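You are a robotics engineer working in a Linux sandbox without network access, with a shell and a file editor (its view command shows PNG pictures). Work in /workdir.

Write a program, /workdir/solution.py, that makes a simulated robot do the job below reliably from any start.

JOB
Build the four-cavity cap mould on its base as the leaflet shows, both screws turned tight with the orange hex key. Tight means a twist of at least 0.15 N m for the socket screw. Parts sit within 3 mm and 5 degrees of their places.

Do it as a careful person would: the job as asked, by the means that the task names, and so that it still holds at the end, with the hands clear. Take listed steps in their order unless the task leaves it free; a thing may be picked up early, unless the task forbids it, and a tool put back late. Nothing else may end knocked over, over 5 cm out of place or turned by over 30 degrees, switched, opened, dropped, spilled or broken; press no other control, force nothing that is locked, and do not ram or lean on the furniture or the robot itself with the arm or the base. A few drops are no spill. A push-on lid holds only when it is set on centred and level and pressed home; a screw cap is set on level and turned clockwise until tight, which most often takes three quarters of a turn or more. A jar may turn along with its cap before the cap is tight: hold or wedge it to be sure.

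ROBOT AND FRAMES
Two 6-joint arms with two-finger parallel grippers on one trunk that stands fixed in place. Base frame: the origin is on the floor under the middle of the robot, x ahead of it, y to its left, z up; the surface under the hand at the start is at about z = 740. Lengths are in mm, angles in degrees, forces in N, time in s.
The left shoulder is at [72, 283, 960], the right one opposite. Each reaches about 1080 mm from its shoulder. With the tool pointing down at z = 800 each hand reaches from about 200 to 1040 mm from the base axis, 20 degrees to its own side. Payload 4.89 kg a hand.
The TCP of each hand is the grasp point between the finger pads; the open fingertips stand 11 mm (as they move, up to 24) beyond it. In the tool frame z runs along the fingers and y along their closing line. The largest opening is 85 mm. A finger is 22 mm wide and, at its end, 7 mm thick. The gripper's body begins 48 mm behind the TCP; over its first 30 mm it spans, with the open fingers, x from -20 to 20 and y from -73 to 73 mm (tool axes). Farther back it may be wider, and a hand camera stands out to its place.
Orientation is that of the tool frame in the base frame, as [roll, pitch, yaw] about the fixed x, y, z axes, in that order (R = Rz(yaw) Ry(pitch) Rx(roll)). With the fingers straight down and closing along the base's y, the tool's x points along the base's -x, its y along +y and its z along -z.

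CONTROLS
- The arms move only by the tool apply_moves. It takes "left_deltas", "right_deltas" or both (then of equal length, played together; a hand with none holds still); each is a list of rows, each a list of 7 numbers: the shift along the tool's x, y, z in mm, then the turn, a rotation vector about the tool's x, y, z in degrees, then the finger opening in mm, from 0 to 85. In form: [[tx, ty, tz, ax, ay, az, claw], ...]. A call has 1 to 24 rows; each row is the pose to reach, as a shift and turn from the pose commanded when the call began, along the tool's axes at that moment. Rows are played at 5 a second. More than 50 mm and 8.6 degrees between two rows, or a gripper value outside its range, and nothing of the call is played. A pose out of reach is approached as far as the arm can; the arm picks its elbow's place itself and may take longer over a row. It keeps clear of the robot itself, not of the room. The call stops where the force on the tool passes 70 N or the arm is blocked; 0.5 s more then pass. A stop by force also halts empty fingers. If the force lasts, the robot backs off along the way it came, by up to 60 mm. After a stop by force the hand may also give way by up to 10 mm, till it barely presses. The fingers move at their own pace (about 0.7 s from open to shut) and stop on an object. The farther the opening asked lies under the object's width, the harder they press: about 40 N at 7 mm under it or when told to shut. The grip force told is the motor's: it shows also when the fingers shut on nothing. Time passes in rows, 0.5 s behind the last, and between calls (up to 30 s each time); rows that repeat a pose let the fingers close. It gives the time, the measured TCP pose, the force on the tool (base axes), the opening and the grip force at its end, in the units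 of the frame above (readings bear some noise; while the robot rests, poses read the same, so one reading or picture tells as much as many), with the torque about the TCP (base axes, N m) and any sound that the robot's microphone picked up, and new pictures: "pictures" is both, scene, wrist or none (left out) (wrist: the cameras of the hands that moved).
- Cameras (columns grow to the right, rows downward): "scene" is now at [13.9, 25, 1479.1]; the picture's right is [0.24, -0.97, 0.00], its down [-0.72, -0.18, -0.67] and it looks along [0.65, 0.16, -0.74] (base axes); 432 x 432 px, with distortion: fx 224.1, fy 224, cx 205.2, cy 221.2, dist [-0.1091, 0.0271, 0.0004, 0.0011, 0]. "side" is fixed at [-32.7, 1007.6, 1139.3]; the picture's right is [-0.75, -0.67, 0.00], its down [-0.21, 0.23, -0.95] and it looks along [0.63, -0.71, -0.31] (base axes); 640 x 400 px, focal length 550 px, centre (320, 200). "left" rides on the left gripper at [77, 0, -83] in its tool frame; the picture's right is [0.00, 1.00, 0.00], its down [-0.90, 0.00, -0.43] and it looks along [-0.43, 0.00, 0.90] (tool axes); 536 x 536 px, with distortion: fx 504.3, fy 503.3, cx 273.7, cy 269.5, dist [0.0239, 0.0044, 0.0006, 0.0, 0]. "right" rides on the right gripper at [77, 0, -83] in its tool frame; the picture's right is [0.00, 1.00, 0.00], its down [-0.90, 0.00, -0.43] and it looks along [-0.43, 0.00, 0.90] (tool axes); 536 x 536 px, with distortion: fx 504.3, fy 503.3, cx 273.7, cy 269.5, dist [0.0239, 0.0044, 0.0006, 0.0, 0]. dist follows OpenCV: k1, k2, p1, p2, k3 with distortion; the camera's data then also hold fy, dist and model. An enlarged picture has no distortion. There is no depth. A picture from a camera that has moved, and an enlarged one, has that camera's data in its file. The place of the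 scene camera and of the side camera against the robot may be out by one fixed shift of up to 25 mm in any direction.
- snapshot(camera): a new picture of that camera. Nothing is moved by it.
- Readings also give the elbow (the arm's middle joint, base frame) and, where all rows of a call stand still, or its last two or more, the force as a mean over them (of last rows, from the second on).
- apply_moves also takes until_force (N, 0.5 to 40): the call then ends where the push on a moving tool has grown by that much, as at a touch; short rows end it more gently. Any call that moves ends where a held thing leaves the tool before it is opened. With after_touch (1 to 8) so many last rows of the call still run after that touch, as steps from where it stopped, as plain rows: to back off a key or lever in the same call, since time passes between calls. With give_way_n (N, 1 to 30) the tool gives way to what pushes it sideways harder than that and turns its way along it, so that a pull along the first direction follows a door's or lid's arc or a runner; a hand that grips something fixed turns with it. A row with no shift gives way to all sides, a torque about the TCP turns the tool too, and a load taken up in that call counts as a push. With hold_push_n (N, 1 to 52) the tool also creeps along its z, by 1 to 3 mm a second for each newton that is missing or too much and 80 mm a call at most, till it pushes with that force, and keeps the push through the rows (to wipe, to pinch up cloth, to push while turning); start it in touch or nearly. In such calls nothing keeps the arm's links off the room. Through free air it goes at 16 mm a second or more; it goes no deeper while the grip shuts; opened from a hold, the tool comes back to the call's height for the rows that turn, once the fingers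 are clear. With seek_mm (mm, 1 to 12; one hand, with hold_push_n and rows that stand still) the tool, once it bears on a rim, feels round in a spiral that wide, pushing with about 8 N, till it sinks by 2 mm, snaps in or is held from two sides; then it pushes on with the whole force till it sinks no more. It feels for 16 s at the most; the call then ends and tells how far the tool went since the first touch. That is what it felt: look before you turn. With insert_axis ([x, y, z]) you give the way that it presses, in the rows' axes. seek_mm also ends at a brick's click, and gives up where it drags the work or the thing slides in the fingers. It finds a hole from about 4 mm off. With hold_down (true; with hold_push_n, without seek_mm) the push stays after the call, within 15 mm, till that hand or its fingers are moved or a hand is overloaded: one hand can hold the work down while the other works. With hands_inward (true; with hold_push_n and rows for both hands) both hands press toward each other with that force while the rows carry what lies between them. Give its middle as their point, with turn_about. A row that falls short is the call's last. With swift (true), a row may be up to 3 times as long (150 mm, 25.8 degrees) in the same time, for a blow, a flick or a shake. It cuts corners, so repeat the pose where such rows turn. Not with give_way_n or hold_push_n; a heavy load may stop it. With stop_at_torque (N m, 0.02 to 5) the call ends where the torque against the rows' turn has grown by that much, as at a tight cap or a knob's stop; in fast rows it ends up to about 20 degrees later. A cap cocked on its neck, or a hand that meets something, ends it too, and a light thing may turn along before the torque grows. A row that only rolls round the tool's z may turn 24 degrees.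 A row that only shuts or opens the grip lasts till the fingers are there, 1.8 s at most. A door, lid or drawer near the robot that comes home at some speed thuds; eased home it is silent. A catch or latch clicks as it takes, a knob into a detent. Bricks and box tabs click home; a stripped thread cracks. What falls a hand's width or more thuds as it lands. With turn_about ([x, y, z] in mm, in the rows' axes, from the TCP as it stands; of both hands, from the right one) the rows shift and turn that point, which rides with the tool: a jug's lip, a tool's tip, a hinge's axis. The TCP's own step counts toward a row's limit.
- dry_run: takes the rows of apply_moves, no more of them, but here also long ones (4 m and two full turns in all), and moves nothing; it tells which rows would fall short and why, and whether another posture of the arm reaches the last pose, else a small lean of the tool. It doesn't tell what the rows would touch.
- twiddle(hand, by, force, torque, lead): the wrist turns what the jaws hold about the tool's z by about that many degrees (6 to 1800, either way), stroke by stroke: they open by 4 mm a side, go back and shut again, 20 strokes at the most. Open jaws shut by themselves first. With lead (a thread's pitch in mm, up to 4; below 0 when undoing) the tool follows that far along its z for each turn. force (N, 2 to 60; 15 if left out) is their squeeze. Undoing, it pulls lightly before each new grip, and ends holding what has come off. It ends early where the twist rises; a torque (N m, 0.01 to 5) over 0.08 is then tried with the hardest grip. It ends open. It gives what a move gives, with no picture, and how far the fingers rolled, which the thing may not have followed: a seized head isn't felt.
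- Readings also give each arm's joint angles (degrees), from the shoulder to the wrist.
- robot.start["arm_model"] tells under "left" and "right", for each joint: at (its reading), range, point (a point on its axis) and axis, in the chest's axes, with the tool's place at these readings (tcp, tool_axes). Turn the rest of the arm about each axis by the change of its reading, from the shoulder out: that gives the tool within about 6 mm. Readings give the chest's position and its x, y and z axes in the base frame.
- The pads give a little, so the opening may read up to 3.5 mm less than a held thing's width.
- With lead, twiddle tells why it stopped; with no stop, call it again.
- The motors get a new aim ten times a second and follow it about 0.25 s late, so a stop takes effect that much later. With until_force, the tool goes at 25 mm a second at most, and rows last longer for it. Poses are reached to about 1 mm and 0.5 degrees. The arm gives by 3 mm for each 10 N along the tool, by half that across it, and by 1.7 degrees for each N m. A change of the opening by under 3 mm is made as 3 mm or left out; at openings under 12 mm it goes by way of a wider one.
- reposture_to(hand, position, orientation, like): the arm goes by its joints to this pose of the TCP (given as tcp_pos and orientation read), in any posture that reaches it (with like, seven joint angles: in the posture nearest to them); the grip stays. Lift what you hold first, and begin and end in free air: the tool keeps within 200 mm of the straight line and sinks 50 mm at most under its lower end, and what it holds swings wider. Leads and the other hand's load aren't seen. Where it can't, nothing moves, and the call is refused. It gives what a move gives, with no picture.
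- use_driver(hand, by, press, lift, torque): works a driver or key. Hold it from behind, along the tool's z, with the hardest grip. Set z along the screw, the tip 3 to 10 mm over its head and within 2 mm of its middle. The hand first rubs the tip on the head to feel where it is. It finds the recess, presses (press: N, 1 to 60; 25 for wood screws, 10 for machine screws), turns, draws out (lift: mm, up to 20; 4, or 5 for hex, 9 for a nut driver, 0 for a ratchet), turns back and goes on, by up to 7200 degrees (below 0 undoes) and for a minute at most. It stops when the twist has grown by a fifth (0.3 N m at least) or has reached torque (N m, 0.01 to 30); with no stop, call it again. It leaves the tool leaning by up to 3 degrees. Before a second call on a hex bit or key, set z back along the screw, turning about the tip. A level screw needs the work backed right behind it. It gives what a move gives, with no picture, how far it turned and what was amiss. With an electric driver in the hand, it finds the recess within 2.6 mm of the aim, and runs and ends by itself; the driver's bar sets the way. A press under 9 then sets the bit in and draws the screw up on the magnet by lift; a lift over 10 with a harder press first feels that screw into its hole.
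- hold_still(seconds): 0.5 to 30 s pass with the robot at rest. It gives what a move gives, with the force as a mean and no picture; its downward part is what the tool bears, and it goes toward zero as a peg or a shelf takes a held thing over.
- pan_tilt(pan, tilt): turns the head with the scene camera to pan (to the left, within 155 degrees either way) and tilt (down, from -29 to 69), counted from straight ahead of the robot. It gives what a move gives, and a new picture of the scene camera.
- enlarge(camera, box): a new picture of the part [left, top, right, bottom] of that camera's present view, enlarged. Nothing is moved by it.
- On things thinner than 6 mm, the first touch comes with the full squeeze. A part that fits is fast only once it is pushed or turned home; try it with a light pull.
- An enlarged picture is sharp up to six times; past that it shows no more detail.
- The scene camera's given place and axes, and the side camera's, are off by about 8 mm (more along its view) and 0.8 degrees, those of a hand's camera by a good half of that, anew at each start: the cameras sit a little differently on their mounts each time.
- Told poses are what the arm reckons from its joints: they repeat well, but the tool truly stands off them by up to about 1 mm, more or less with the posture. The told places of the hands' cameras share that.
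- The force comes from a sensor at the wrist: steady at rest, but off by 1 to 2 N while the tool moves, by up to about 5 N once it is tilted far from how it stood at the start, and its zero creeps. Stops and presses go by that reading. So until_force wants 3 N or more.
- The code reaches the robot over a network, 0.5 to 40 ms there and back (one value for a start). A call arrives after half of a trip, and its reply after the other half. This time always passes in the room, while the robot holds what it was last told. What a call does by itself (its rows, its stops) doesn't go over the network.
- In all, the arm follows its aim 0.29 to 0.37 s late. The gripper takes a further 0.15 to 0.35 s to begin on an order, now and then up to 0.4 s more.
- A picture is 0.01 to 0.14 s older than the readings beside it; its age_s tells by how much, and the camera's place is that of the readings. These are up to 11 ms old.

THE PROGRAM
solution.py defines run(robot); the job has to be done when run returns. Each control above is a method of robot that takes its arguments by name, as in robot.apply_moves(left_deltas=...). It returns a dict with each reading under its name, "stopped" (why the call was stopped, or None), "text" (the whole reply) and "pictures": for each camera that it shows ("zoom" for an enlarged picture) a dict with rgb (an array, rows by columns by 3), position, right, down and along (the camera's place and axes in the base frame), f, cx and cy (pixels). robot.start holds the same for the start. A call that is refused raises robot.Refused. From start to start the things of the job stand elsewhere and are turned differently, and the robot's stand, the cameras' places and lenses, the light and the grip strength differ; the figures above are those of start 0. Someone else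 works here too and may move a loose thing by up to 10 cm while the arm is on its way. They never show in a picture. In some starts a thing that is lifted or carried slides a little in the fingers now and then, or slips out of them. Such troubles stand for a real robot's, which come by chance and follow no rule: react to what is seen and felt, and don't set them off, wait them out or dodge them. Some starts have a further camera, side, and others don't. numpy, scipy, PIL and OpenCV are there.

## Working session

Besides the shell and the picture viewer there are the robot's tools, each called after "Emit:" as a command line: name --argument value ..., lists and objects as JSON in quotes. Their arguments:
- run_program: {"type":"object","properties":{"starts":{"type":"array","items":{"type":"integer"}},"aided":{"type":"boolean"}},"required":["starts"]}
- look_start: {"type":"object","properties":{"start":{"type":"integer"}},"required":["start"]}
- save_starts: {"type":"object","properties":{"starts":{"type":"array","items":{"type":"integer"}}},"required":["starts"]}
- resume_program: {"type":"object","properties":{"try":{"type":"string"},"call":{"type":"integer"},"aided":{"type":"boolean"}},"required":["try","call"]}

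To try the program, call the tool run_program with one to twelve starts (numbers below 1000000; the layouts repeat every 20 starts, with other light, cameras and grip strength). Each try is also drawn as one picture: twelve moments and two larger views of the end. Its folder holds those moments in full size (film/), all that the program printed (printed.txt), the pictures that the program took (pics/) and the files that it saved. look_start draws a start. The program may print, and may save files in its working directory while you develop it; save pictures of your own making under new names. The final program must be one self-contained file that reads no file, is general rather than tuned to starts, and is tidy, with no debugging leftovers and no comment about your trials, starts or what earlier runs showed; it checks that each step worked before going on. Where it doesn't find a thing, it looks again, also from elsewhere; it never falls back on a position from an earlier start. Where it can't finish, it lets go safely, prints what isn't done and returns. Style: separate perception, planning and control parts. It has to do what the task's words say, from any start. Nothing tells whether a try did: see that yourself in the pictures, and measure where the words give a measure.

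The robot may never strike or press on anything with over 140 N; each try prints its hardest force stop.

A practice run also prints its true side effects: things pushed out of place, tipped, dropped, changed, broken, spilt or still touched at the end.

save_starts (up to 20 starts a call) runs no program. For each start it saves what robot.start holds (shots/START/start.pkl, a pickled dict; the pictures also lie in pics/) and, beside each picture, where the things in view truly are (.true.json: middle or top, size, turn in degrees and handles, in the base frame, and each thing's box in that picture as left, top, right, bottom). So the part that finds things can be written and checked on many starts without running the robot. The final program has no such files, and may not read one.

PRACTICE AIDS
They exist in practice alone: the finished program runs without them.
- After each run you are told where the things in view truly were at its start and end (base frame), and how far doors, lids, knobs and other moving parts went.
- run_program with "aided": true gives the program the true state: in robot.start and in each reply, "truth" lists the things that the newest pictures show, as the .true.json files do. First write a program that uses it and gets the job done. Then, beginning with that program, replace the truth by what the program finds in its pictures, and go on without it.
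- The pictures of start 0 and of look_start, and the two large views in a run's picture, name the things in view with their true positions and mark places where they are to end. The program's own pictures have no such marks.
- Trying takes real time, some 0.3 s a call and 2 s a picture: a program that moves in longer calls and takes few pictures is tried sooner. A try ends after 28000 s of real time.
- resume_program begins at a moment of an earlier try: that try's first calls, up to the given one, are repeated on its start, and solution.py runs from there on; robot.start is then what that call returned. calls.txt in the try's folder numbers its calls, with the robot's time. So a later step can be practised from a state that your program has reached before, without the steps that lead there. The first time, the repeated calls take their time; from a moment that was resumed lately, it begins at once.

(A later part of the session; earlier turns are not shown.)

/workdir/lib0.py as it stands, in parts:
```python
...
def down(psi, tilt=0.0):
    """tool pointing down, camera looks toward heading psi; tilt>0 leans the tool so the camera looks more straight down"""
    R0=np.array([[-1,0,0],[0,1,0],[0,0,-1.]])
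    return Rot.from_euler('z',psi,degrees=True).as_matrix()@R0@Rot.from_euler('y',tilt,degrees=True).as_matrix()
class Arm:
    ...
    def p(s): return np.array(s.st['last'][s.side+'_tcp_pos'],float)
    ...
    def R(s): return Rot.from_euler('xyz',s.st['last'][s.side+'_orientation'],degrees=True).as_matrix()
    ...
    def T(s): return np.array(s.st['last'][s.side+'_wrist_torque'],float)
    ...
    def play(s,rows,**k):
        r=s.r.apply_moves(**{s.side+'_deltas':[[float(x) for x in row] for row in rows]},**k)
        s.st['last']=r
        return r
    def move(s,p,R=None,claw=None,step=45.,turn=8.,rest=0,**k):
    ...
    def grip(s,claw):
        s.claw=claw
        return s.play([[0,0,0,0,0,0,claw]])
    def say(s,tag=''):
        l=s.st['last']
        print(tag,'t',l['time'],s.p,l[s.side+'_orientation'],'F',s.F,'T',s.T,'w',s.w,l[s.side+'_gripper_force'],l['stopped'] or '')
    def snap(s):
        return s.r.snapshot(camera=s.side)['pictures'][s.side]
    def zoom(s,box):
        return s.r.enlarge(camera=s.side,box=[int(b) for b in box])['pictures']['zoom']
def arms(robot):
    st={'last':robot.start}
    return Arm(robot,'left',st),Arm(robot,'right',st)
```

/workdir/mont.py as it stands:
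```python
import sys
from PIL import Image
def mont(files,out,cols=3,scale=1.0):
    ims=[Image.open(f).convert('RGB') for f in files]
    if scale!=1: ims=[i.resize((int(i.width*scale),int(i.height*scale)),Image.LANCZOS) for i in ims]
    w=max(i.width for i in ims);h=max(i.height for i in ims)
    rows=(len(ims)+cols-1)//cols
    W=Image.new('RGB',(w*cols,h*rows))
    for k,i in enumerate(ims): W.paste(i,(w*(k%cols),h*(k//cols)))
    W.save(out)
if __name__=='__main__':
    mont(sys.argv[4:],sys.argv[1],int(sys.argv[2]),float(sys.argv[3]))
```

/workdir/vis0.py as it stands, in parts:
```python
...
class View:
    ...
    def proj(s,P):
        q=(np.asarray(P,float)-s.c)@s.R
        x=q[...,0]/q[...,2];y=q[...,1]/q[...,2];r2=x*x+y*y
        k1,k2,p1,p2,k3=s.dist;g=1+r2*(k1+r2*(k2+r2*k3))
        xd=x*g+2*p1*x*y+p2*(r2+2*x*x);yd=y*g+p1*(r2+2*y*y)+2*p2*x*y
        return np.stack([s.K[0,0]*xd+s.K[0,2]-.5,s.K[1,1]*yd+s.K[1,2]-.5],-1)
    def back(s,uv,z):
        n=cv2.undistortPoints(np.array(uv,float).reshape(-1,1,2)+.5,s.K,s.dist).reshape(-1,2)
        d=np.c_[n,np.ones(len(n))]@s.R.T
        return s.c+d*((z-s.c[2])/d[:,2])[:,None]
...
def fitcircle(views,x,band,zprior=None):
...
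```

View /workdir/tmp/a.png

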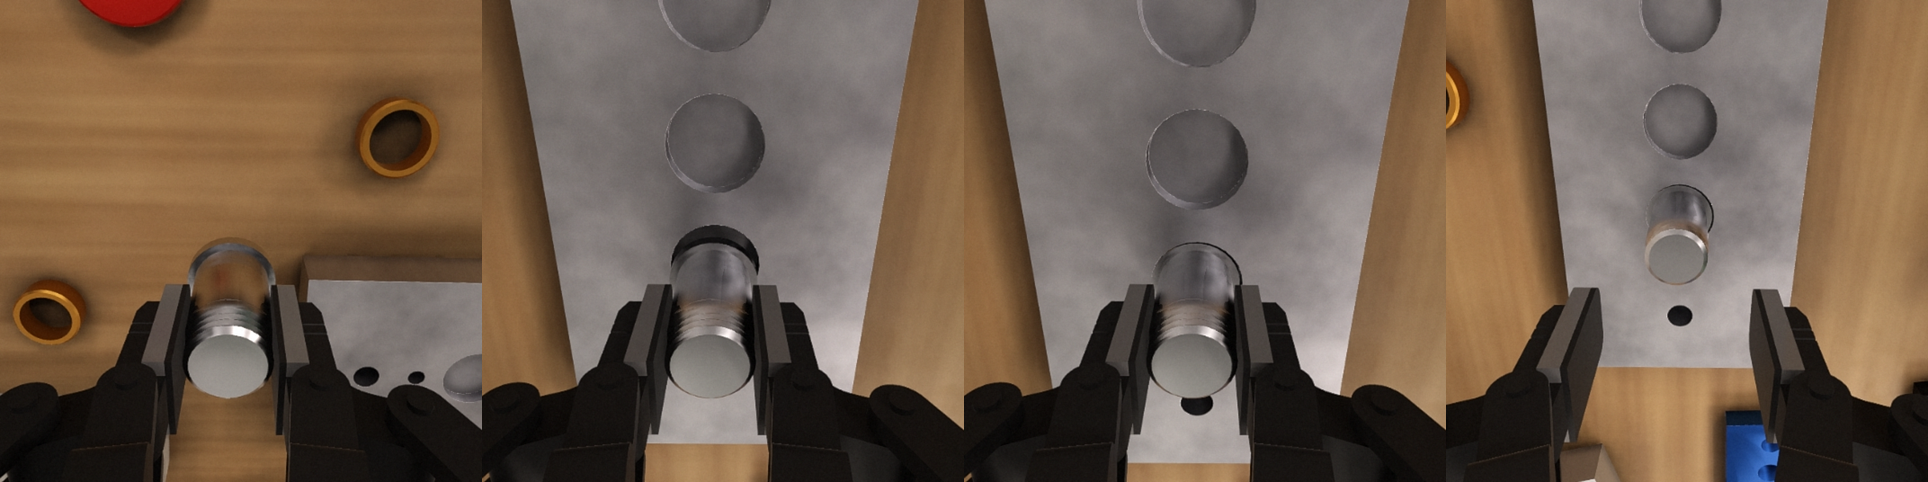

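```bash
cd /workdir && cat >> lib0.py <<'EOF'
np.set_printoptions(precision=2,suppress=True,linewidth=150)
def extra(r):
    return ' | '.join(l for l in r['text'].split('\n') if not l.startswith(('left_','right_','chest','head','time','left joints','right joints')))
def _say(s,tag=''):
    l=s.st['last']; e=extra(l).replace('the force on the tool changed by as much as was asked; the commanded pose now lies on the row\'s line, as far along as the tool got','touch')
    print(tag,'t',l['time'],s.p,l[s.side+'_orientation'],'F',s.F,'T',s.T,'w',s.w,e)
Arm.say=_say
C=np.array([453.9,211.4]);E=np.array([np.cos(np.radians(89.4)),np.sin(np.radians(89.4))]);RB=down(89.4)
def pick(L,x,y,z,psi,op,hi=880):
    L.move([*L.p[:2],hi]);L.move([x,y,hi],down(psi),claw=op);L.move([x,y,z+8],down(psi),step=25);L.move([x,y,z],down(psi));L.grip(0);L.say('grip');z=L.p[2]
    L.move([x,y,hi],down(psi),step=25);return z
def put(L,p,z,seek=4,push=15,R=RB):
    L.move([*p,L.p[2]],R);L.move([*p,z+4],R,step=25)
    L.move([*p,z-2],R,step=1.5,until_force=5);L.say(' touch')
    L.play([[0,0,0,0,0,0,L.claw]]*4,hold_push_n=push,seek_mm=seek);L.say(' seek')
EOF
cat > solution.py <<'EOF'
import sys; sys.path.insert(0,'/workdir')
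from lib0 import *
def run(robot):
    L,Rr=arms(robot);L.claw=45
    for (x,y),s,off in [((293,287),21,(1.5,0)),((306,-164),-21,(0,-2.5)),((588,-155),-63,(-2.5,2.5))]:
        z=pick(L,x,y,787,0,45)
        put(L,C+s*E+off,z+25,seek=5)
        L.grip(40)
    L.move([*L.p[:2],900]);L.move([380,480,900],down(-83),claw=85)
    q=L.st['last']['left_joint angles'];print(q)
    like=[q[0],q[1],0,q[3]-15,q[1]+q[3]-15-180,-90,q[6]+180 if q[6]<0 else q[6]-180]
    r=robot.reposture_to(hand='left',position=[380,480,900],orientation=[180,0,97],like=like);L.st['last']=r;L.say('rep');print(r['left_joint angles'])
    for tgt,psi in [([255,412,762],-74),([225,412,762],-74),([269,523,762],-83),([587,210,860],-88),([453,212,860],-90),([600,150,860],-90),([343,121,860],34),([343,121,860],-146)]:
        d=L.R.T@(np.array(tgt)-L.p);a=Rot.from_matrix(L.R.T@down(psi)).as_rotvec(degrees=True)
        r=robot.dry_run(left_deltas=[[*map(float,d),*map(float,a),85]]);print(tgt,r['text'])
    L.move([269,523,830],down(-83));L.snap()
EOF
```

```text
(no output)
```

Emit:
resume_program --try "005_start1" --call 32 --aided true

```text
start 1: the program ran to its end; ended at 116 s after 46 calls; force stops 0; side effects: none; picture: runs/006_start1/film.png
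truly, at the start (base frame, mm): mould base middle [453.0, 212.0, 752.0], turned -90.0 degrees; core retainer plate middle [269.0, 523.0, 746.0], turned 97.0 degrees; stripper plate middle [394.0, 550.0, 746.0], turned -88.0 degrees; cavity plate middle [629.0, 508.0, 753.0], turned -165.0 degrees; core middle [293.0, 287.0, 764.0], turned 48.0 degrees; stripper ring middle [566.0, 224.0, 746.0], turned -103.0 degrees; core middle [306.0, -164.0, 764.0], turned -10.0 degrees; stripper ring middle [267.0, 177.0, 746.0], turned 39.0 degrees; core middle [374.0, 29.0, 764.0], turned 84.0 degrees; stripper ring middle [337.0, 98.0, 746.0], turned -6.0 degrees; core middle [588.0, -155.0, 764.0], turned 157.0 degrees; stripper ring middle [428.0, -66.0, 746.0], turned -27.0 degrees; guide pillar middle [516.0, -31.0, 783.0], turned -93.0 degrees; guide bush middle [272.0, -116.0, 756.0], turned 71.0 degrees; guide pillar middle [514.0, -71.0, 783.0], turned -93.0 degrees; guide bush middle [227.0, -194.0, 756.0], turned 86.0 degrees
truly, at the end (base frame, mm): mould base middle [453.0, 212.0, 752.0], turned -90.0 degrees; core retainer plate middle [269.0, 523.0, 746.0], turned 97.0 degrees; stripper plate middle [394.0, 550.0, 746.0], turned -88.0 degrees; cavity plate middle [629.0, 508.0, 753.0], turned -165.0 degrees; core middle [453.0, 232.0, 783.0], turned 137.0 degrees; stripper ring middle [566.0, 224.0, 746.0], turned -103.0 degrees; core middle [454.0, 190.0, 783.0], turned 79.0 degrees; stripper ring middle [267.0, 177.0, 746.0], turned 39.0 degrees; core middle [454.0, 275.0, 783.0], turned 173.0 degrees; stripper ring middle [337.0, 98.0, 746.0], turned -6.0 degrees; core middle [452.0, 148.0, 783.0], turned -115.0 degrees; stripper ring middle [428.0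, -66.0, 746.0], turned -27.0 degrees; guide pillar middle [516.0, -31.0, 783.0], turned -93.0 degrees; guide bush middle [272.0, -116.0, 756.0], turned 71.0 degrees; guide pillar middle [514.0, -71.0, 783.0], turned -93.0 degrees; guide bush middle [227.0, -194.0, 756.0], turned 86.0 degrees
9.7, -0.1, -179.7] F [-0.3  0.5  0.3] T [-0.04  0.02  0.01] w 24.8 
 touch t 53.5 [455.6 232.8 811.9] [-179.6, 0.2, -90.2] F [-0.1  0.4  1.2] T [-0.05 -0.04  0.02] w 24.8 stopped in row 5 (left hand): touch
 seek t 57.9 [453.6 231.5 806.3] [179.9, -0.1, -90.6] F [-0.3  0.4  1.5] T [-0.03  0.1   0.02] w 24.8 the left tool went since the first touch: [-2.1, -1.2, -5.9] | stopped in row 4 (left hand): it sank and bears again, or is held from two sides; the commanded pose is now the measured one
grip t 67.2 [ 306.4 -163.8  786.8] [179.8, -0.1, -180.0] F [0.7 0.5 0.4] T [-0.08  0.1   0.02] w 24.3 
 touch t 74.3 [453.9 187.9 811.3] [-180.0, -0.2, -90.9] F [-0.2  1.3  2.9] T [ 0.    0.08 -0.01] w 24.3 
 seek t 79.7 [453.8 190.3 805.5] [179.9, 0.1, -90.2] F [-0.8  1.2  1.3] T [-0.08 -0.07  0.02] w 24.3 the left tool went since the first touch: [0.0, 2.1, -6.0] | stopped in row 4 (left hand): it sank and bears again, or is held from two sides; the commanded pose is now the measured one
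grip t 88.8 [ 588.2 -154.7  787.1] [180.0, 0.0, -179.6] F [0.3 0.3 0.9] T [-0.1   0.06  0.01] w 24.8 
 touch t 96.2 [451.  150.7 811.9] [179.7, 0.0, -90.7] F [-0.9  0.8  2.4] T [-0.03 -0.04  0.02] w 24.8 
 seek t 101.7 [452.4 148.2 805.8] [-179.9, -0.4, -90.7] F [0.3 0.3 1.2] T [-0.07  0.01  0.  ] w 24.8 the left tool went since the first touch: [1.5, -2.5, -6.0] | stopped in row 4 (left hand): it sank and bears again, or is held from two sides; the commanded pose is now the measured one
[-34.7, -17.0, 0.0, 141.8, 124.6, 90.2, -117.6]
rep t 113.9 [379.8 480.5 900.3] [-179.8, 0.0, 96.8] F [ 0.5 -0.2  0.3] T [ 0.04  0.08 -0.01] w 84.8 
[-34.9, 11.4, 0.0, 115.4, -53.4, -90.1, 61.8]
[255, 412, 762] every row is in reach
[225, 412, 762] left hand would fall short: row 1 (row 1: the arm would meet the robot's body; short by 26.0 mm and 1.0 degrees; no clear posture reaches the last pose from here; it does with the tool turned by [-4.0, 14.0, 0.0] degrees about the base axes)
[269, 523, 762] every row is in reach
[587, 210, 860] every row is in reach
[453, 212, 860] every row is in reach
[600, 150, 860] left hand would fall short: row 1 (row 1: joint 4 at its end (1 is at the shoulder); short by 26.0 mm and 1.0 degrees; another posture of the arm reaches the last pose)
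[343, 121, 860] left hand would fall short: row 1 (row 1: joint 6 at its end (1 is at the shoulder); short by 138.0 mm and 44.0 degrees; another posture of the arm reaches the last pose)
[343, 121, 860] every row is in reach
```

```bash
cd /workdir && tail -1 runs/006_start1/calls.txt; cat > solution.py <<'EOF'
import sys; sys.path.insert(0,'/workdir')
from lib0 import *
def run(robot):
    L,Rr=arms(robot);L.claw=74
    z=pick(L,269.5,522.7,761.7,-83.4,74,hi=850);L.say('up');L.snap()
    R=down(-90.6);C=np.array([453.3,211.3])
    L.move([*C,850],R,step=25,turn=4);L.snap()
    L.move([*C,z+70],R);L.say();L.snap()
    L.move([*C,z+22],R,step=2.5,until_force=6);L.say(' touch');L.snap()
    L.play([[0,0,0,0,0,0,L.claw]]*4,hold_push_n=15,seek_mm=3);L.say(' seek');L.snap()
EOF
```

```text
78 115.6 s snapshot
```

Emit:
resume_program --try "006_start1" --call 78 --aided true

```text
start 1: the program ran to its end; ended at 150 s after 15 calls; force stops 0; side effects: cm retainer is still touched; picture: runs/007_start1/film.png
truly, at the start (base frame, mm): mould base middle [453.0, 212.0, 752.0], turned -90.0 degrees; core retainer plate middle [269.0, 523.0, 746.0], turned 97.0 degrees; stripper plate middle [394.0, 550.0, 746.0], turned -88.0 degrees; cavity plate middle [629.0, 508.0, 753.0], turned -165.0 degrees; core middle [293.0, 287.0, 764.0], turned 48.0 degrees; stripper ring middle [566.0, 224.0, 746.0], turned -103.0 degrees; core middle [306.0, -164.0, 764.0], turned -10.0 degrees; stripper ring middle [267.0, 177.0, 746.0], turned 39.0 degrees; core middle [374.0, 29.0, 764.0], turned 84.0 degrees; stripper ring middle [337.0, 98.0, 746.0], turned -6.0 degrees; core middle [588.0, -155.0, 764.0], turned 157.0 degrees; stripper ring middle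 [428.0, -66.0, 746.0], turned -27.0 degrees; guide pillar middle [516.0, -31.0, 783.0], turned -93.0 degrees; guide bush middle [272.0, -116.0, 756.0], turned 71.0 degrees; guide pillar middle [514.0, -71.0, 783.0], turned -93.0 degrees; guide bush middle [227.0, -194.0, 756.0], turned 86.0 degrees
truly, at the end (base frame, mm): mould base middle [453.0, 212.0, 752.0], turned -90.0 degrees; core retainer plate middle [454.0, 211.0, 771.0], turned 88.0 degrees; stripper plate middle [394.0, 550.0, 746.0], turned -88.0 degrees; cavity plate middle [629.0, 508.0, 753.0], turned -165.0 degrees; core middle [454.0, 233.0, 783.0], turned 142.0 degrees; stripper ring middle [566.0, 224.0, 746.0], turned -103.0 degrees; core middle [453.0, 191.0, 783.0], turned 79.0 degrees; stripper ring middle [267.0, 177.0, 746.0], turned 39.0 degrees; core middle [455.0, 275.0, 783.0], turned 167.0 degrees; stripper ring middle [337.0, 98.0, 746.0], turned -6.0 degrees; core middle [452.0, 148.0, 783.0], turned -97.0 degrees; stripper ring middle [428.0, -66.0, 746.0], turned -27.0 degrees; guide pillar middle [516.0, -31.0, 783.0], turned -93.0 degrees; guide bush middle [272.0, -116.0, 756.0], turned 71.0 degrees; guide pillar middle [514.0, -71.0, 783.0], turned -93.0 degrees; guide bush middle [227.0, -194.0, 756.0], turned 86.0 degrees
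grip t 122.2 [269.4 522.5 761.4] [-180.0, 0.1, 96.6] F [0.1 1.1 0.1] T [-0.5  -0.11  0.05] w 55.9 
up t 123.6 [269.7 522.8 850.7] [-180.0, 0.0, 96.6] F [ 0.6  0.6 -4.6] T [-0.06  0.1  -0.01] w 55.9 
 t 128.2 [453.  210.4 832. ] [179.8, 0.2, 89.5] F [ 0.3  0.1 -3.8] T [0.   0.05 0.01] w 55.9 
 touch t 133.0 [453.5 212.  786.8] [179.9, 0.2, 89.5] F [-0.4  0.3 -2.8] T [ 0.03 -0.02  0.02] w 55.9 stopped in row 20 (left hand): touch
 seek t 150.3 [453.8 209.  786.4] [-179.8, -4.7, 88.2] F [-2.5  0.2 -4.9] T [-0.04  0.12  1.25] w 55.9 the left tool went since the first touch: [0.5, -2.8, -0.4]
```

```bash
cd /workdir && tail -4 runs/007_start1/calls.txt
cat >> lib0.py <<'EOF'
from vis0 import View,fitcircle
CORR=np.array([3.76,3.39,-7.43,0.38,0.37,-0.26])
def zoomat(L,c,rad):
    Rc=L.R@np.c_[[0,1,0],[-.9017,0,-.4325],[-.4325,0,.9017]]
    v=View(dict(rgb=None,f=507,cx=273.5,cy=269.7,right=Rc[:,0],down=Rc[:,1],along=Rc[:,2],position=L.p+L.R@[77,0,-83]),CORR)
    uv=v.proj(c); s=max(45,rad*507/np.linalg.norm(v.c-c))
    return View(L.zoom(np.clip([*(uv-s),*(uv+s)],0,536)),CORR)
def locate(L,x,y,z,r,psi,dz=70):
    L.move([*L.p[:2],max(L.p[2],900)]);L.move([x,y,900],down(psi));L.move([x,y,z+dz],down(psi),rest=1)
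    v=zoomat(L,np.array([x,y,z]),r+10);f=fitcircle([v],[x,y,z,r],1.5,z);print('fit',f);return f[:2]+[0,.5]
EOF
cat > solution.py <<'EOF'
import sys; sys.path.insert(0,'/workdir')
from lib0 import *
def run(robot):
    L,Rr=arms(robot);L.grip(70);L.move([*L.p[:2],880],step=20);L.move([380,400,900],down(-60))
    q=L.st['last']['left_joint angles']
    like=[q[0],q[1]-25,0,q[3]+25,q[1]+q[3],90,q[6]+180 if q[6]<0 else q[6]-180]
    r=robot.reposture_to(hand='left',position=[380,400,900],orientation=[180,0,120],like=like);L.st['last']=r
    L.claw=30
    for (x,y),s in [((543,70.6),92),((577,52),-92)]:
        p=locate(L,x,y,764.3,6.45,-30)
        z=pick(L,*p,781.3,-30,30);L.snap()
        R=down(-90.6);h=C+[-.4,0]+s*E
        L.move([*h,880],R);L.move([*h,z+42],R);L.say();zoomat(L,np.r_[h,785],25)
        L.move([*h,z+18],R,step=1.5,until_force=4);L.say(' touch');zoomat(L,np.r_[h,785],25)
        if L.p[2]>z+30:
            L.play([[0,0,0,0,0,0,L.claw]]*4,hold_push_n=8,seek_mm=3);L.say(' seek');zoomat(L,np.r_[h,785],25)
        L.grip(30);L.move([*h,850],R,step=15);zoomat(L,np.r_[h,785],25)
    L.move([*h,950],R)
EOF
```

```text
90 133.0 s apply_moves
91 133.1 s snapshot
92 150.3 s apply_moves
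93 150.3 s snapshot
```

Emit:
resume_program --try "007_start1" --call 91 --aided true

```text
start 1: the program ran to its end; ended at 187 s after 43 calls; force stops 0; side effects: none; picture: runs/008_start1/film.png
truly, at the start (base frame, mm): mould base middle [453.0, 212.0, 752.0], turned -90.0 degrees; core retainer plate middle [269.0, 523.0, 746.0], turned 97.0 degrees; stripper plate middle [394.0, 550.0, 746.0], turned -88.0 degrees; cavity plate middle [629.0, 508.0, 753.0], turned -165.0 degrees; core middle [293.0, 287.0, 764.0], turned 48.0 degrees; stripper ring middle [566.0, 224.0, 746.0], turned -103.0 degrees; core middle [306.0, -164.0, 764.0], turned -10.0 degrees; stripper ring middle [267.0, 177.0, 746.0], turned 39.0 degrees; core middle [374.0, 29.0, 764.0], turned 84.0 degrees; stripper ring middle [337.0, 98.0, 746.0], turned -6.0 degrees; core middle [588.0, -155.0, 764.0], turned 157.0 degrees; stripper ring middle [428.0, -66.0, 746.0], turned -27.0 degrees; guide pillar middle [516.0, -31.0, 783.0], turned -93.0 degrees; guide bush middle [272.0, -116.0, 756.0], turned 71.0 degrees; guide pillar middle [514.0, -71.0, 783.0], turned -93.0 degrees; guide bush middle [227.0, -194.0, 756.0], turned 86.0 degrees
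truly, at the end (base frame, mm): mould base middle [453.0, 212.0, 752.0], turned -91.0 degrees; core retainer plate middle [453.0, 212.0, 771.0], turned 89.0 degrees; stripper plate middle [394.0, 550.0, 746.0], turned -88.0 degrees; cavity plate middle [629.0, 508.0, 753.0], turned -165.0 degrees; core middle [453.0, 233.0, 783.0], turned 137.0 degrees; stripper ring middle [566.0, 224.0, 746.0], turned -103.0 degrees; core middle [453.0, 191.0, 783.0], turned 79.0 degrees; stripper ring middle [267.0, 177.0, 746.0], turned 39.0 degrees; core middle [454.0, 275.0, 783.0], turned 173.0 degrees; stripper ring middle [337.0, 98.0, 746.0], turned -6.0 degrees; core middle [452.0, 149.0, 783.0], turned -115.0 degrees; stripper ring middle [428.0, -66.0, 746.0], turned -27.0 degrees; guide pillar middle [516.0, -31.0, 783.0], turned -93.0 degrees; guide bush middle [272.0, -116.0, 756.0], turned 71.0 degrees; guide pillar middle [514.0, -71.0, 783.0], turned -93.0 degrees; guide bush middle [227.0, -194.0, 756.0], turned 86.0 degrees
fit [543.23  70.32 764.3    6.39   0.04]
grip t 152.6 [543.2  71.  781.8] [179.8, 0.2, 150.0] F [0.2 0.6 0.9] T [-0.08  0.02  0.02] w 12.7 
 t 157.4 [454.7 303.3 824.2] [-179.9, 0.0, 89.1] F [0.8 0.3 0.5] T [-0.04  0.13  0.01] w 12.7 
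 touch t 160.8 [454.3 303.4 806.5] [-179.8, 0.0, 89.2] F [0.2 0.5 1.2] T [-0.07  0.1   0.  ] w 12.7 stopped in row 14 (left hand): touch
fit [578.28  52.26 764.3    6.39   0.03]
grip t 175.2 [578.3  52.7 781.6] [179.6, 0.0, 150.2] F [0.3 0.7 0.2] T [-0.1   0.04  0.01] w 13.2 
 t 179.9 [452.4 119.2 823.7] [179.7, 0.1, 89.3] F [-0.1  0.6  0.1] T [-0.07  0.    0.02] w 13.2 
 touch t 183.3 [452.4 119.3 806.3] [180.0, -0.4, 89.3] F [-0.1  0.8  0.7] T [-0.11  0.    0.02] w 13.2 stopped in row 14 (left hand): touch
```

```bash
cd /workdir && head -4 runs/008_start1/printed.txt; tail -1 runs/008_start1/calls.txt; python3 mont.py tmp/a.png 6 0.6 $(ls runs/008_start1/pics/*.png | grep -v 000_ | tail -12)
cat > tmp/q.py <<'EOF'
import sys,json,glob; sys.path.insert(0,'/workdir')
from vis0 import *
np.set_printoptions(precision=2,suppress=True,linewidth=150)
corr=np.array([3.76,3.39,-7.43,0.38,0.37,-0.26])
vs=pickle.load(open('runs/004_start1/views.pkl','rb'))
G=lambda t:[View(p,corr) for p in vs if p['tag']==t]
def tri(views,uvs):
    return least_squares(lambda x:np.concatenate([v.proj(x)-np.array(u)*536/480 for v,u in zip(views,uvs)]),views[0].raw['c']).x
V=G('holder')
print('holes',tri(V,[(216,243),(231,261),(216,240)]),tri(V,[(277,238),(255,210),(277,244)]))
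print('corner',tri(V,[(448,191),(284,22),(443,211)]),tri(V,[(442,255),(373,67),(439,294)]))
V=G('key');print('keyhole',tri(V[:2],[(269,147),(256,168)]),'corner',tri(V,[(220,100),(188,179),(232,190)]))
# rounded box fit to the silhouettes: every tangent plane touches the box
planes=[]
for v in V:
    im=v.rgb.astype(float);m=((im[...,0]>1.7*im[...,1])&(im[...,0]>100)).astype(np.uint8)
    cn=max(cv2.findContours(m,cv2.RETR_EXTERNAL,cv2.CHAIN_APPROX_NONE)[0],key=len)[:,0].astype(float)
    for a in np.radians(np.arange(0,360,3)):
        n=np.array([np.cos(a),np.sin(a)]);p=cn[np.argmax(cn@n)]+.5*n;t=np.array([-n[1],n[0]])
        A,B,O=v.back([p-5*t,p+5*t,p+5*n],800)-v.c;N=np.cross(A,B);N/=np.linalg.norm(N);N*=np.sign(N@O);planes.append((N,N@v.c))
N=np.array([p[0] for p in planes]);D=np.array([p[1] for p in planes])
s=least_squares(lambda x:N@x[:3]+abs(N@Rot.from_rotvec(x[3:6],degrees=True).as_matrix())@(x[6:9]-x[9])+x[9]-D,[506,-225,850,0,0,0,40,10,10,4],loss='soft_l1',f_scale=.2)
print(s.x,s.fun.std())
V=G('sprue');print(fitcircle(V[1:2],[506.5,-224,775.5,4],1,775.5))
EOF
python3 tmp/q.py
```

```text
fit [543.23  70.32 764.3    6.39   0.04]
grip t 152.6 [543.2  71.  781.8] [179.8, 0.2, 150.0] F [0.2 0.6 0.9] T [-0.08  0.02  0.02] w 12.7 
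 t 157.4 [454.7 303.3 824.2] [-179.9, 0.0, 89.1] F [0.8 0.3 0.5] T [-0.04  0.13  0.01] w 12.7 
 touch t 160.8 [454.3 303.4 806.5] [-179.8, 0.0, 89.2] F [0.2 0.5 1.2] T [-0.07  0.1   0.  ] w 12.7 stopped in row 14 (left hand): touch
134 187.1 s apply_moves
holes [ 510.5  -144.58  774.62] [ 512.6  -108.87  774.62]
corner [492.12 -10.58 773.98] [541.58 -13.86 776.27]
keyhole [ 507.28 -224.45  774.76] corner [ 481.8  -239.72  774.25]
[ 506.92 -224.75  855.19   -1.34    0.36   -3.     35.62    8.86   10.04    5.01] 0.1591903409352631
[ 506.58 -224.06  775.5     4.16    0.04]
```

View /workdir/tmp/a.png

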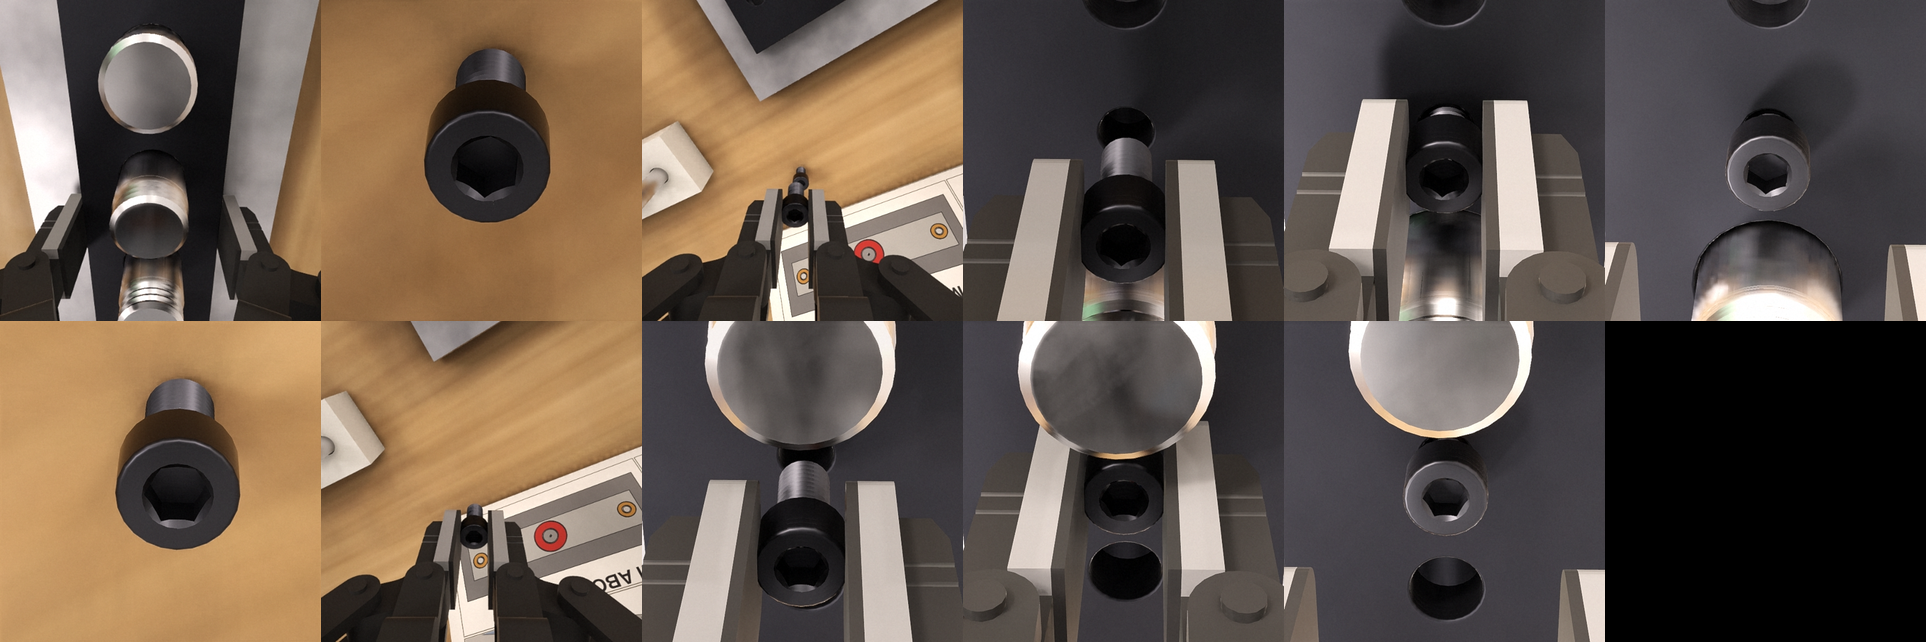

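```bash
cd /workdir
cat > solution.py <<'EOF'
import sys; sys.path.insert(0,'/workdir')
from lib0 import *
def run(robot):
    L,Rr=arms(robot);L.claw=45
    R=Rot.from_rotvec([-1.0,0.3,0],degrees=True).as_matrix()@down(-3)
    k=np.array([506.9,-224.2,862])
    L.move(k+[0,0,70],R);L.snap();L.move(k,R,step=15);L.grip(0);L.say('grip');zoomat(L,np.array([506.6,-224,775]),20)
    L.move(k-R[:,2]*60,R,step=10);L.say('up');L.snap()
    h=C+[-.4,0]-92*E;R=down(-45)
    L.move([*h,930],R);L.move([*h,789+117+7],R);L.say();zoomat(L,np.r_[h,789],20)
    t=time.time()
    r=robot.use_driver(hand='left',by=1800,press=10,lift=5,torque=0.6);L.st['last']=r;L.say('drv');L.snap();print(time.time()-t,[k for k in r if not k.startswith(('left_','right_'))])
EOF
```

```text
(no output)
```

Emit:
resume_program --try "008_start1" --call 134 --aided true

```text
start 1: the program ran to its end; ended at 257 s after 12 calls; force stops 0; side effects: cm key is still touched; picture: runs/009_start1/film.png
truly, at the start (base frame, mm): mould base middle [453.0, 212.0, 752.0], turned -90.0 degrees; core retainer plate middle [269.0, 523.0, 746.0], turned 97.0 degrees; stripper plate middle [394.0, 550.0, 746.0], turned -88.0 degrees; cavity plate middle [629.0, 508.0, 753.0], turned -165.0 degrees; core middle [293.0, 287.0, 764.0], turned 48.0 degrees; stripper ring middle [566.0, 224.0, 746.0], turned -103.0 degrees; core middle [306.0, -164.0, 764.0], turned -10.0 degrees; stripper ring middle [267.0, 177.0, 746.0], turned 39.0 degrees; core middle [374.0, 29.0, 764.0], turned 84.0 degrees; stripper ring middle [337.0, 98.0, 746.0], turned -6.0 degrees; core middle [588.0, -155.0, 764.0], turned 157.0 degrees; stripper ring middle [428.0, -66.0, 746.0], turned -27.0 degrees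; guide pillar middle [516.0, -31.0, 783.0], turned -93.0 degrees; guide bush middle [272.0, -116.0, 756.0], turned 71.0 degrees; guide pillar middle [514.0, -71.0, 783.0], turned -93.0 degrees; guide bush middle [227.0, -194.0, 756.0], turned 86.0 degrees
truly, at the end (base frame, mm): mould base middle [453.0, 212.0, 752.0], turned -90.0 degrees; core retainer plate middle [453.0, 212.0, 771.0], turned 90.0 degrees; stripper plate middle [394.0, 550.0, 746.0], turned -88.0 degrees; cavity plate middle [629.0, 508.0, 753.0], turned -165.0 degrees; core middle [453.0, 233.0, 783.0], turned 137.0 degrees; stripper ring middle [566.0, 224.0, 746.0], turned -103.0 degrees; core middle [453.0, 191.0, 783.0], turned 79.0 degrees; stripper ring middle [267.0, 177.0, 746.0], turned 39.0 degrees; core middle [454.0, 275.0, 783.0], turned 173.0 degrees; stripper ring middle [337.0, 98.0, 746.0], turned -6.0 degrees; core middle [452.0, 149.0, 783.0], turned -115.0 degrees; stripper ring middle [428.0, -66.0, 746.0], turned -27.0 degrees; guide pillar middle [516.0, -31.0, 783.0], turned -93.0 degrees; guide bush middle [272.0, -116.0, 756.0], turned 71.0 degrees; guide pillar middle [514.0, -71.0, 783.0], turned -93.0 degrees; guide bush middle [227.0, -194.0, 756.0], turned 86.0 degrees
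grip t 191.8 [ 507.  -224.3  862.1] [-179.0, -0.4, 177.0] F [0.  0.7 0.3] T [-0.02  0.    0.  ] w 18.1 
up t 193.7 [ 506.6 -223.1  921.8] [-179.0, -0.4, 177.0] F [-0.2  0.5 -0.8] T [-0.06 -0.03 -0.01] w 18.1 
 t 198.5 [451.8 120.2 912.2] [-180.0, 0.1, 135.1] F [ 0.6  0.3 -0.1] T [-0.04  0.09  0.01] w 18.1 
drv t 257.0 [451.  119.7 906.1] [-179.9, -0.5, 22.7] F [ 0.2  1.1 -1. ] T [-0.16  0.04 -0.01] w 17.6 turned: 623.0
106.77870726585388 ['stopped', 'text', 'time', 'chest position', 'chest axes', 'head pan, tilt', 'turned', 'truth', 'pictures']
```

```bash
cd /workdir && tail -3 runs/009_start1/calls.txt; python3 mont.py tmp/a.png 5 0.7 $(ls runs/009_start1/pics/*.png | grep -v 000_ | tail -5)
```

```text
144 198.6 s enlarge
145 257.0 s use_driver
146 257.0 s snapshot
```

View /workdir/tmp/a.png

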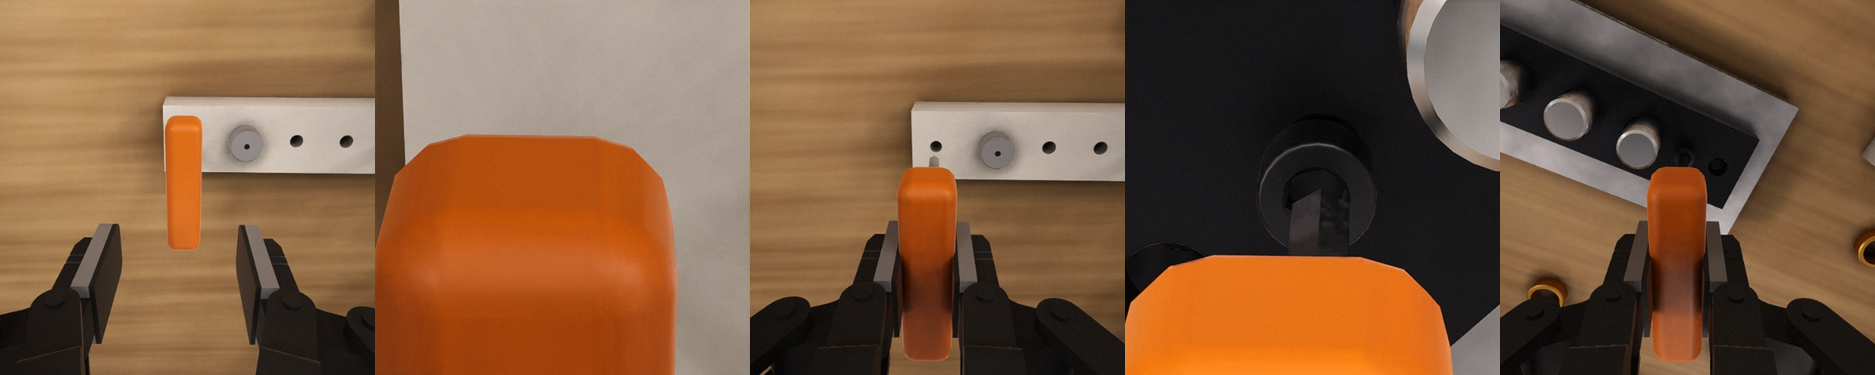

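```bash
cd /workdir && cat > solution.py <<'EOF'
import sys; sys.path.insert(0,'/workdir')
from lib0 import *
def run(robot):
    L,Rr=arms(robot);L.claw=0
    h=C+[-.4,0]-92*E;R=down(-45)
    zoomat(L,np.r_[h,789],20)
    for i in range(2):
        L.move([*h,789+117+5]);L.move([*h,789+117+4],R);L.say()
        t=time.time()
        r=robot.use_driver(hand='left',by=1800,press=10,lift=5,torque=0.6);L.st['last']=r;L.say('drv');zoomat(L,np.r_[h,789],20);print(time.time()-t,{k:r[k] for k in r if not k.startswith(('left_','right_','text','truth','chest','head'))})
        if r['stopped']:break
    L.move([*L.p[:2],935]);L.say()
    h=C+[-.4,0]+92*E;R=down(120)
    L.move([*h,935],R);L.move([*h,789+117+4],R);L.say();zoomat(L,np.r_[h,789],20)
    L.move([*h,898],R,step=1,until_force=4);L.say('touch')
    for i in range(10):
        L.play([[0,0,0,0,0,6*(k+1),0] for k in range(5)],hold_push_n=8,stop_at_torque=.4);L.say('turn')
    zoomat(L,np.r_[h,789],20)
EOF
```

```text
(no output)
```

Emit:
resume_program --try "009_start1" --call 146 --aided true

```text
start 1: the program ran to its end; ended at 358 s after 29 calls; force stops 0; side effects: cm key is still touched; picture: runs/010_start1/film.png
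truly, at the start (base frame, mm): mould base middle [453.0, 212.0, 752.0], turned -90.0 degrees; core retainer plate middle [269.0, 523.0, 746.0], turned 97.0 degrees; stripper plate middle [394.0, 550.0, 746.0], turned -88.0 degrees; cavity plate middle [629.0, 508.0, 753.0], turned -165.0 degrees; core middle [293.0, 287.0, 764.0], turned 48.0 degrees; stripper ring middle [566.0, 224.0, 746.0], turned -103.0 degrees; core middle [306.0, -164.0, 764.0], turned -10.0 degrees; stripper ring middle [267.0, 177.0, 746.0], turned 39.0 degrees; core middle [374.0, 29.0, 764.0], turned 84.0 degrees; stripper ring middle [337.0, 98.0, 746.0], turned -6.0 degrees; core middle [588.0, -155.0, 764.0], turned 157.0 degrees; stripper ring middle [428.0, -66.0, 746.0], turned -27.0 degrees; guide pillar middle [516.0, -31.0, 783.0], turned -93.0 degrees; guide bush middle [272.0, -116.0, 756.0], turned 71.0 degrees; guide pillar middle [514.0, -71.0, 783.0], turned -93.0 degrees; guide bush middle [227.0, -194.0, 756.0], turned 86.0 degrees
truly, at the end (base frame, mm): mould base middle [453.0, 212.0, 752.0], turned -90.0 degrees; core retainer plate middle [453.0, 212.0, 771.0], turned 90.0 degrees; stripper plate middle [394.0, 550.0, 746.0], turned -88.0 degrees; cavity plate middle [629.0, 508.0, 753.0], turned -165.0 degrees; core middle [453.0, 233.0, 783.0], turned 137.0 degrees; stripper ring middle [566.0, 224.0, 746.0], turned -103.0 degrees; core middle [453.0, 191.0, 783.0], turned 79.0 degrees; stripper ring middle [267.0, 177.0, 746.0], turned 39.0 degrees; core middle [454.0, 275.0, 783.0], turned 173.0 degrees; stripper ring middle [337.0, 98.0, 746.0], turned -6.0 degrees; core middle [452.0, 149.0, 783.0], turned -115.0 degrees; stripper ring middle [428.0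, -66.0, 746.0], turned -27.0 degrees; guide pillar middle [516.0, -31.0, 783.0], turned -93.0 degrees; guide bush middle [272.0, -116.0, 756.0], turned 71.0 degrees; guide pillar middle [514.0, -71.0, 783.0], turned -93.0 degrees; guide bush middle [227.0, -194.0, 756.0], turned 86.0 degrees
0.3 [449.3 189.5 931.7] [-177.4, -0.5, -9.7] F [ 0.1  1.  -0.9] T [-0.11  0.06  0.01] w 18.1 left hand out of reach, approached as far as the arm can: row 1 (row 1: joint 6 at its end (1 is at the shoulder); short by 0.0 mm and 5.0 degrees)
turn t 351.1 [449.6 188.4 931.5] [-177.4, -0.5, -10.2] F [ 0.4  0.6 -0.7] T [-0.08  0.09  0.01] w 18.1 left hand out of reach, approached as far as the arm can: row 1 (row 1: joint 6 at its end (1 is at the shoulder); short by 0.0 mm and 6.0 degrees)
turn t 352.0 [449.6 188.4 931.5] [-177.4, -0.5, -10.2] F [ 0.6  0.6 -0.7] T [-0.08  0.11  0.01] w 18.1 left hand out of reach, approached as far as the arm can: row 1 (row 1: joint 6 at its end (1 is at the shoulder); short by 0.0 mm and 6.0 degrees)
turn t 352.8 [449.6 188.4 931.5] [-177.4, -0.5, -10.2] F [ 0.4  0.5 -0.6] T [-0.06  0.08  0.01] w 18.1 left hand out of reach, approached as far as the arm can: row 1 (row 1: joint 6 at its end (1 is at the shoulder); short by 0.0 mm and 6.0 degrees)
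turn t 353.6 [449.6 188.4 931.5] [-177.4, -0.5, -10.2] F [ 0.5  0.5 -0.5] T [-0.06  0.09  0.01] w 18.1 left hand out of reach, approached as far as the arm can: row 1 (row 1: joint 6 at its end (1 is at the shoulder); short by 0.0 mm and 6.0 degrees)
turn t 354.5 [449.6 188.4 931.5] [-177.4, -0.5, -10.2] F [ 0.8  0.6 -0.7] T [-0.08  0.13  0.01] w 18.1 left hand out of reach, approached as far as the arm can: row 1 (row 1: joint 6 at its end (1 is at the shoulder); short by 0.0 mm and 6.0 degrees)
turn t 355.3 [449.6 188.4 931.5] [-177.4, -0.5, -10.2] F [ 0.5  0.7 -0.4] T [-0.08  0.09  0.01] w 18.1 left hand out of reach, approached as far as the arm can: row 1 (row 1: joint 6 at its end (1 is at the shoulder); short by 0.0 mm and 6.0 degrees)
turn t 356.1 [449.6 188.4 931.5] [-177.4, -0.5, -10.2] F [ 0.6  0.7 -0.7] T [-0.09  0.11  0.01] w 18.1 left hand out of reach, approached as far as the arm can: row 1 (row 1: joint 6 at its end (1 is at the shoulder); short by 0.0 mm and 6.0 degrees)
turn t 357.0 [449.6 188.4 931.5] [-177.4, -0.5, -10.2] F [ 0.5  0.6 -0.5] T [-0.07  0.1   0.02] w 18.1 left hand out of reach, approached as far as the arm can: row 1 (row 1: joint 6 at its end (1 is at the shoulder); short by 0.0 mm and 6.0 degrees)
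turn t 357.8 [449.6 188.4 931.5] [-177.4, -0.5, -10.2] F [ 0.5  0.6 -0.6] T [-0.08  0.09  0.01] w 18.1 left hand out of reach, approached as far as the arm can: row 1 (row 1: joint 6 at its end (1 is at the shoulder); short by 0.0 mm and 6.0 degrees)
```

```bash
cd /workdir && head -5 runs/010_start1/printed.txt; tail -1 runs/010_start1/calls.txt; python3 mont.py tmp/a.png 5 0.7 $(ls runs/010_start1/pics/*.png | grep -v 000_ | tail -5)
```

```text
 t 261.6 [453.  119.2 909.7] [-180.0, 0.0, 135.0] F [-0.2  1.  -0.7] T [-0.13 -0.02  0.  ] w 17.6 
drv t 314.8 [451.4 119.9 904.2] [179.8, -0.5, 19.1] F [ 0.1  0.3 -0.9] T [-0.02  0.03  0.01] w 17.6 turned: 664.0
93.61847925186157 {'stopped': None, 'time': 314.8, 'turned': 664.0, 'pictures': {}}
 t 319.4 [452.5 119.7 909.7] [179.9, 0.0, 134.7] F [ 0.3  0.4 -0.2] T [-0.05  0.06  0.01] w 17.6 
drv t 339.9 [452.3 119.4 896.9] [180.0, -0.6, 26.4] F [0.3 0.6 0.7] T [-0.07  0.02  0.03] w 18.1 turned: 153.0 | stopped: the twist has grown
175 357.8 s enlarge
```

View /workdir/tmp/a.png

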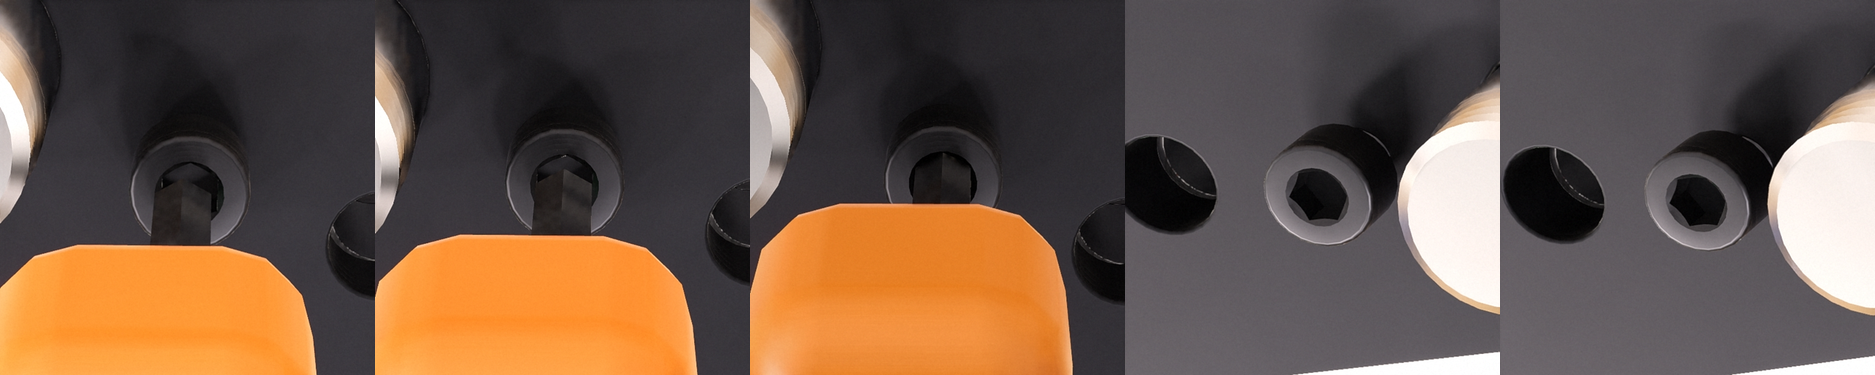

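```bash
cd /workdir && grep -n "use_driver" -A3 runs/010_start1/calls.txt | tail -4; cat > solution.py <<'EOF'
import sys; sys.path.insert(0,'/workdir')
from lib0 import *
def run(robot):
    L,Rr=arms(robot);L.claw=0
    t=time.time()
    h=C+[-.4,0]+92*E;R=down(130)
    L.move([*h,935],down(40));L.move([*h,935],R);L.move([*h,789+117+4],R);zoomat(L,np.r_[h,789],20)
    L.move([*h,898],R,step=1,until_force=4);L.say('touch')
    for i in range(3):
        L.play([[0,0,0,0,0,4*(k+1),0] for k in range(6)],hold_push_n=8,stop_at_torque=.4);L.say('turn')
    L.play([[0,0,0,0,0,12*(k+1),0] for k in range(19)],hold_push_n=8,stop_at_torque=.4);L.say('turn')
    zoomat(L,np.r_[h,789],20)
    L.play([[0,0,-5,0,0,0,0],[0,0,-10,0,0,0,0],[0,0,-12,0,0,0,0]]);L.say('out')
    L.play([[0,0,0,0,0,-20*(k+1),0] for k in range(15)]);L.say('back')
    L.move([*h,898],step=1.5,until_force=4);L.say('touch')
    print(time.time()-t)
EOF
```

```text
154:154 339.9 s use_driver
155-155 339.9 s enlarge
156-156 340.8 s apply_moves
157-157 342.4 s apply_moves
```

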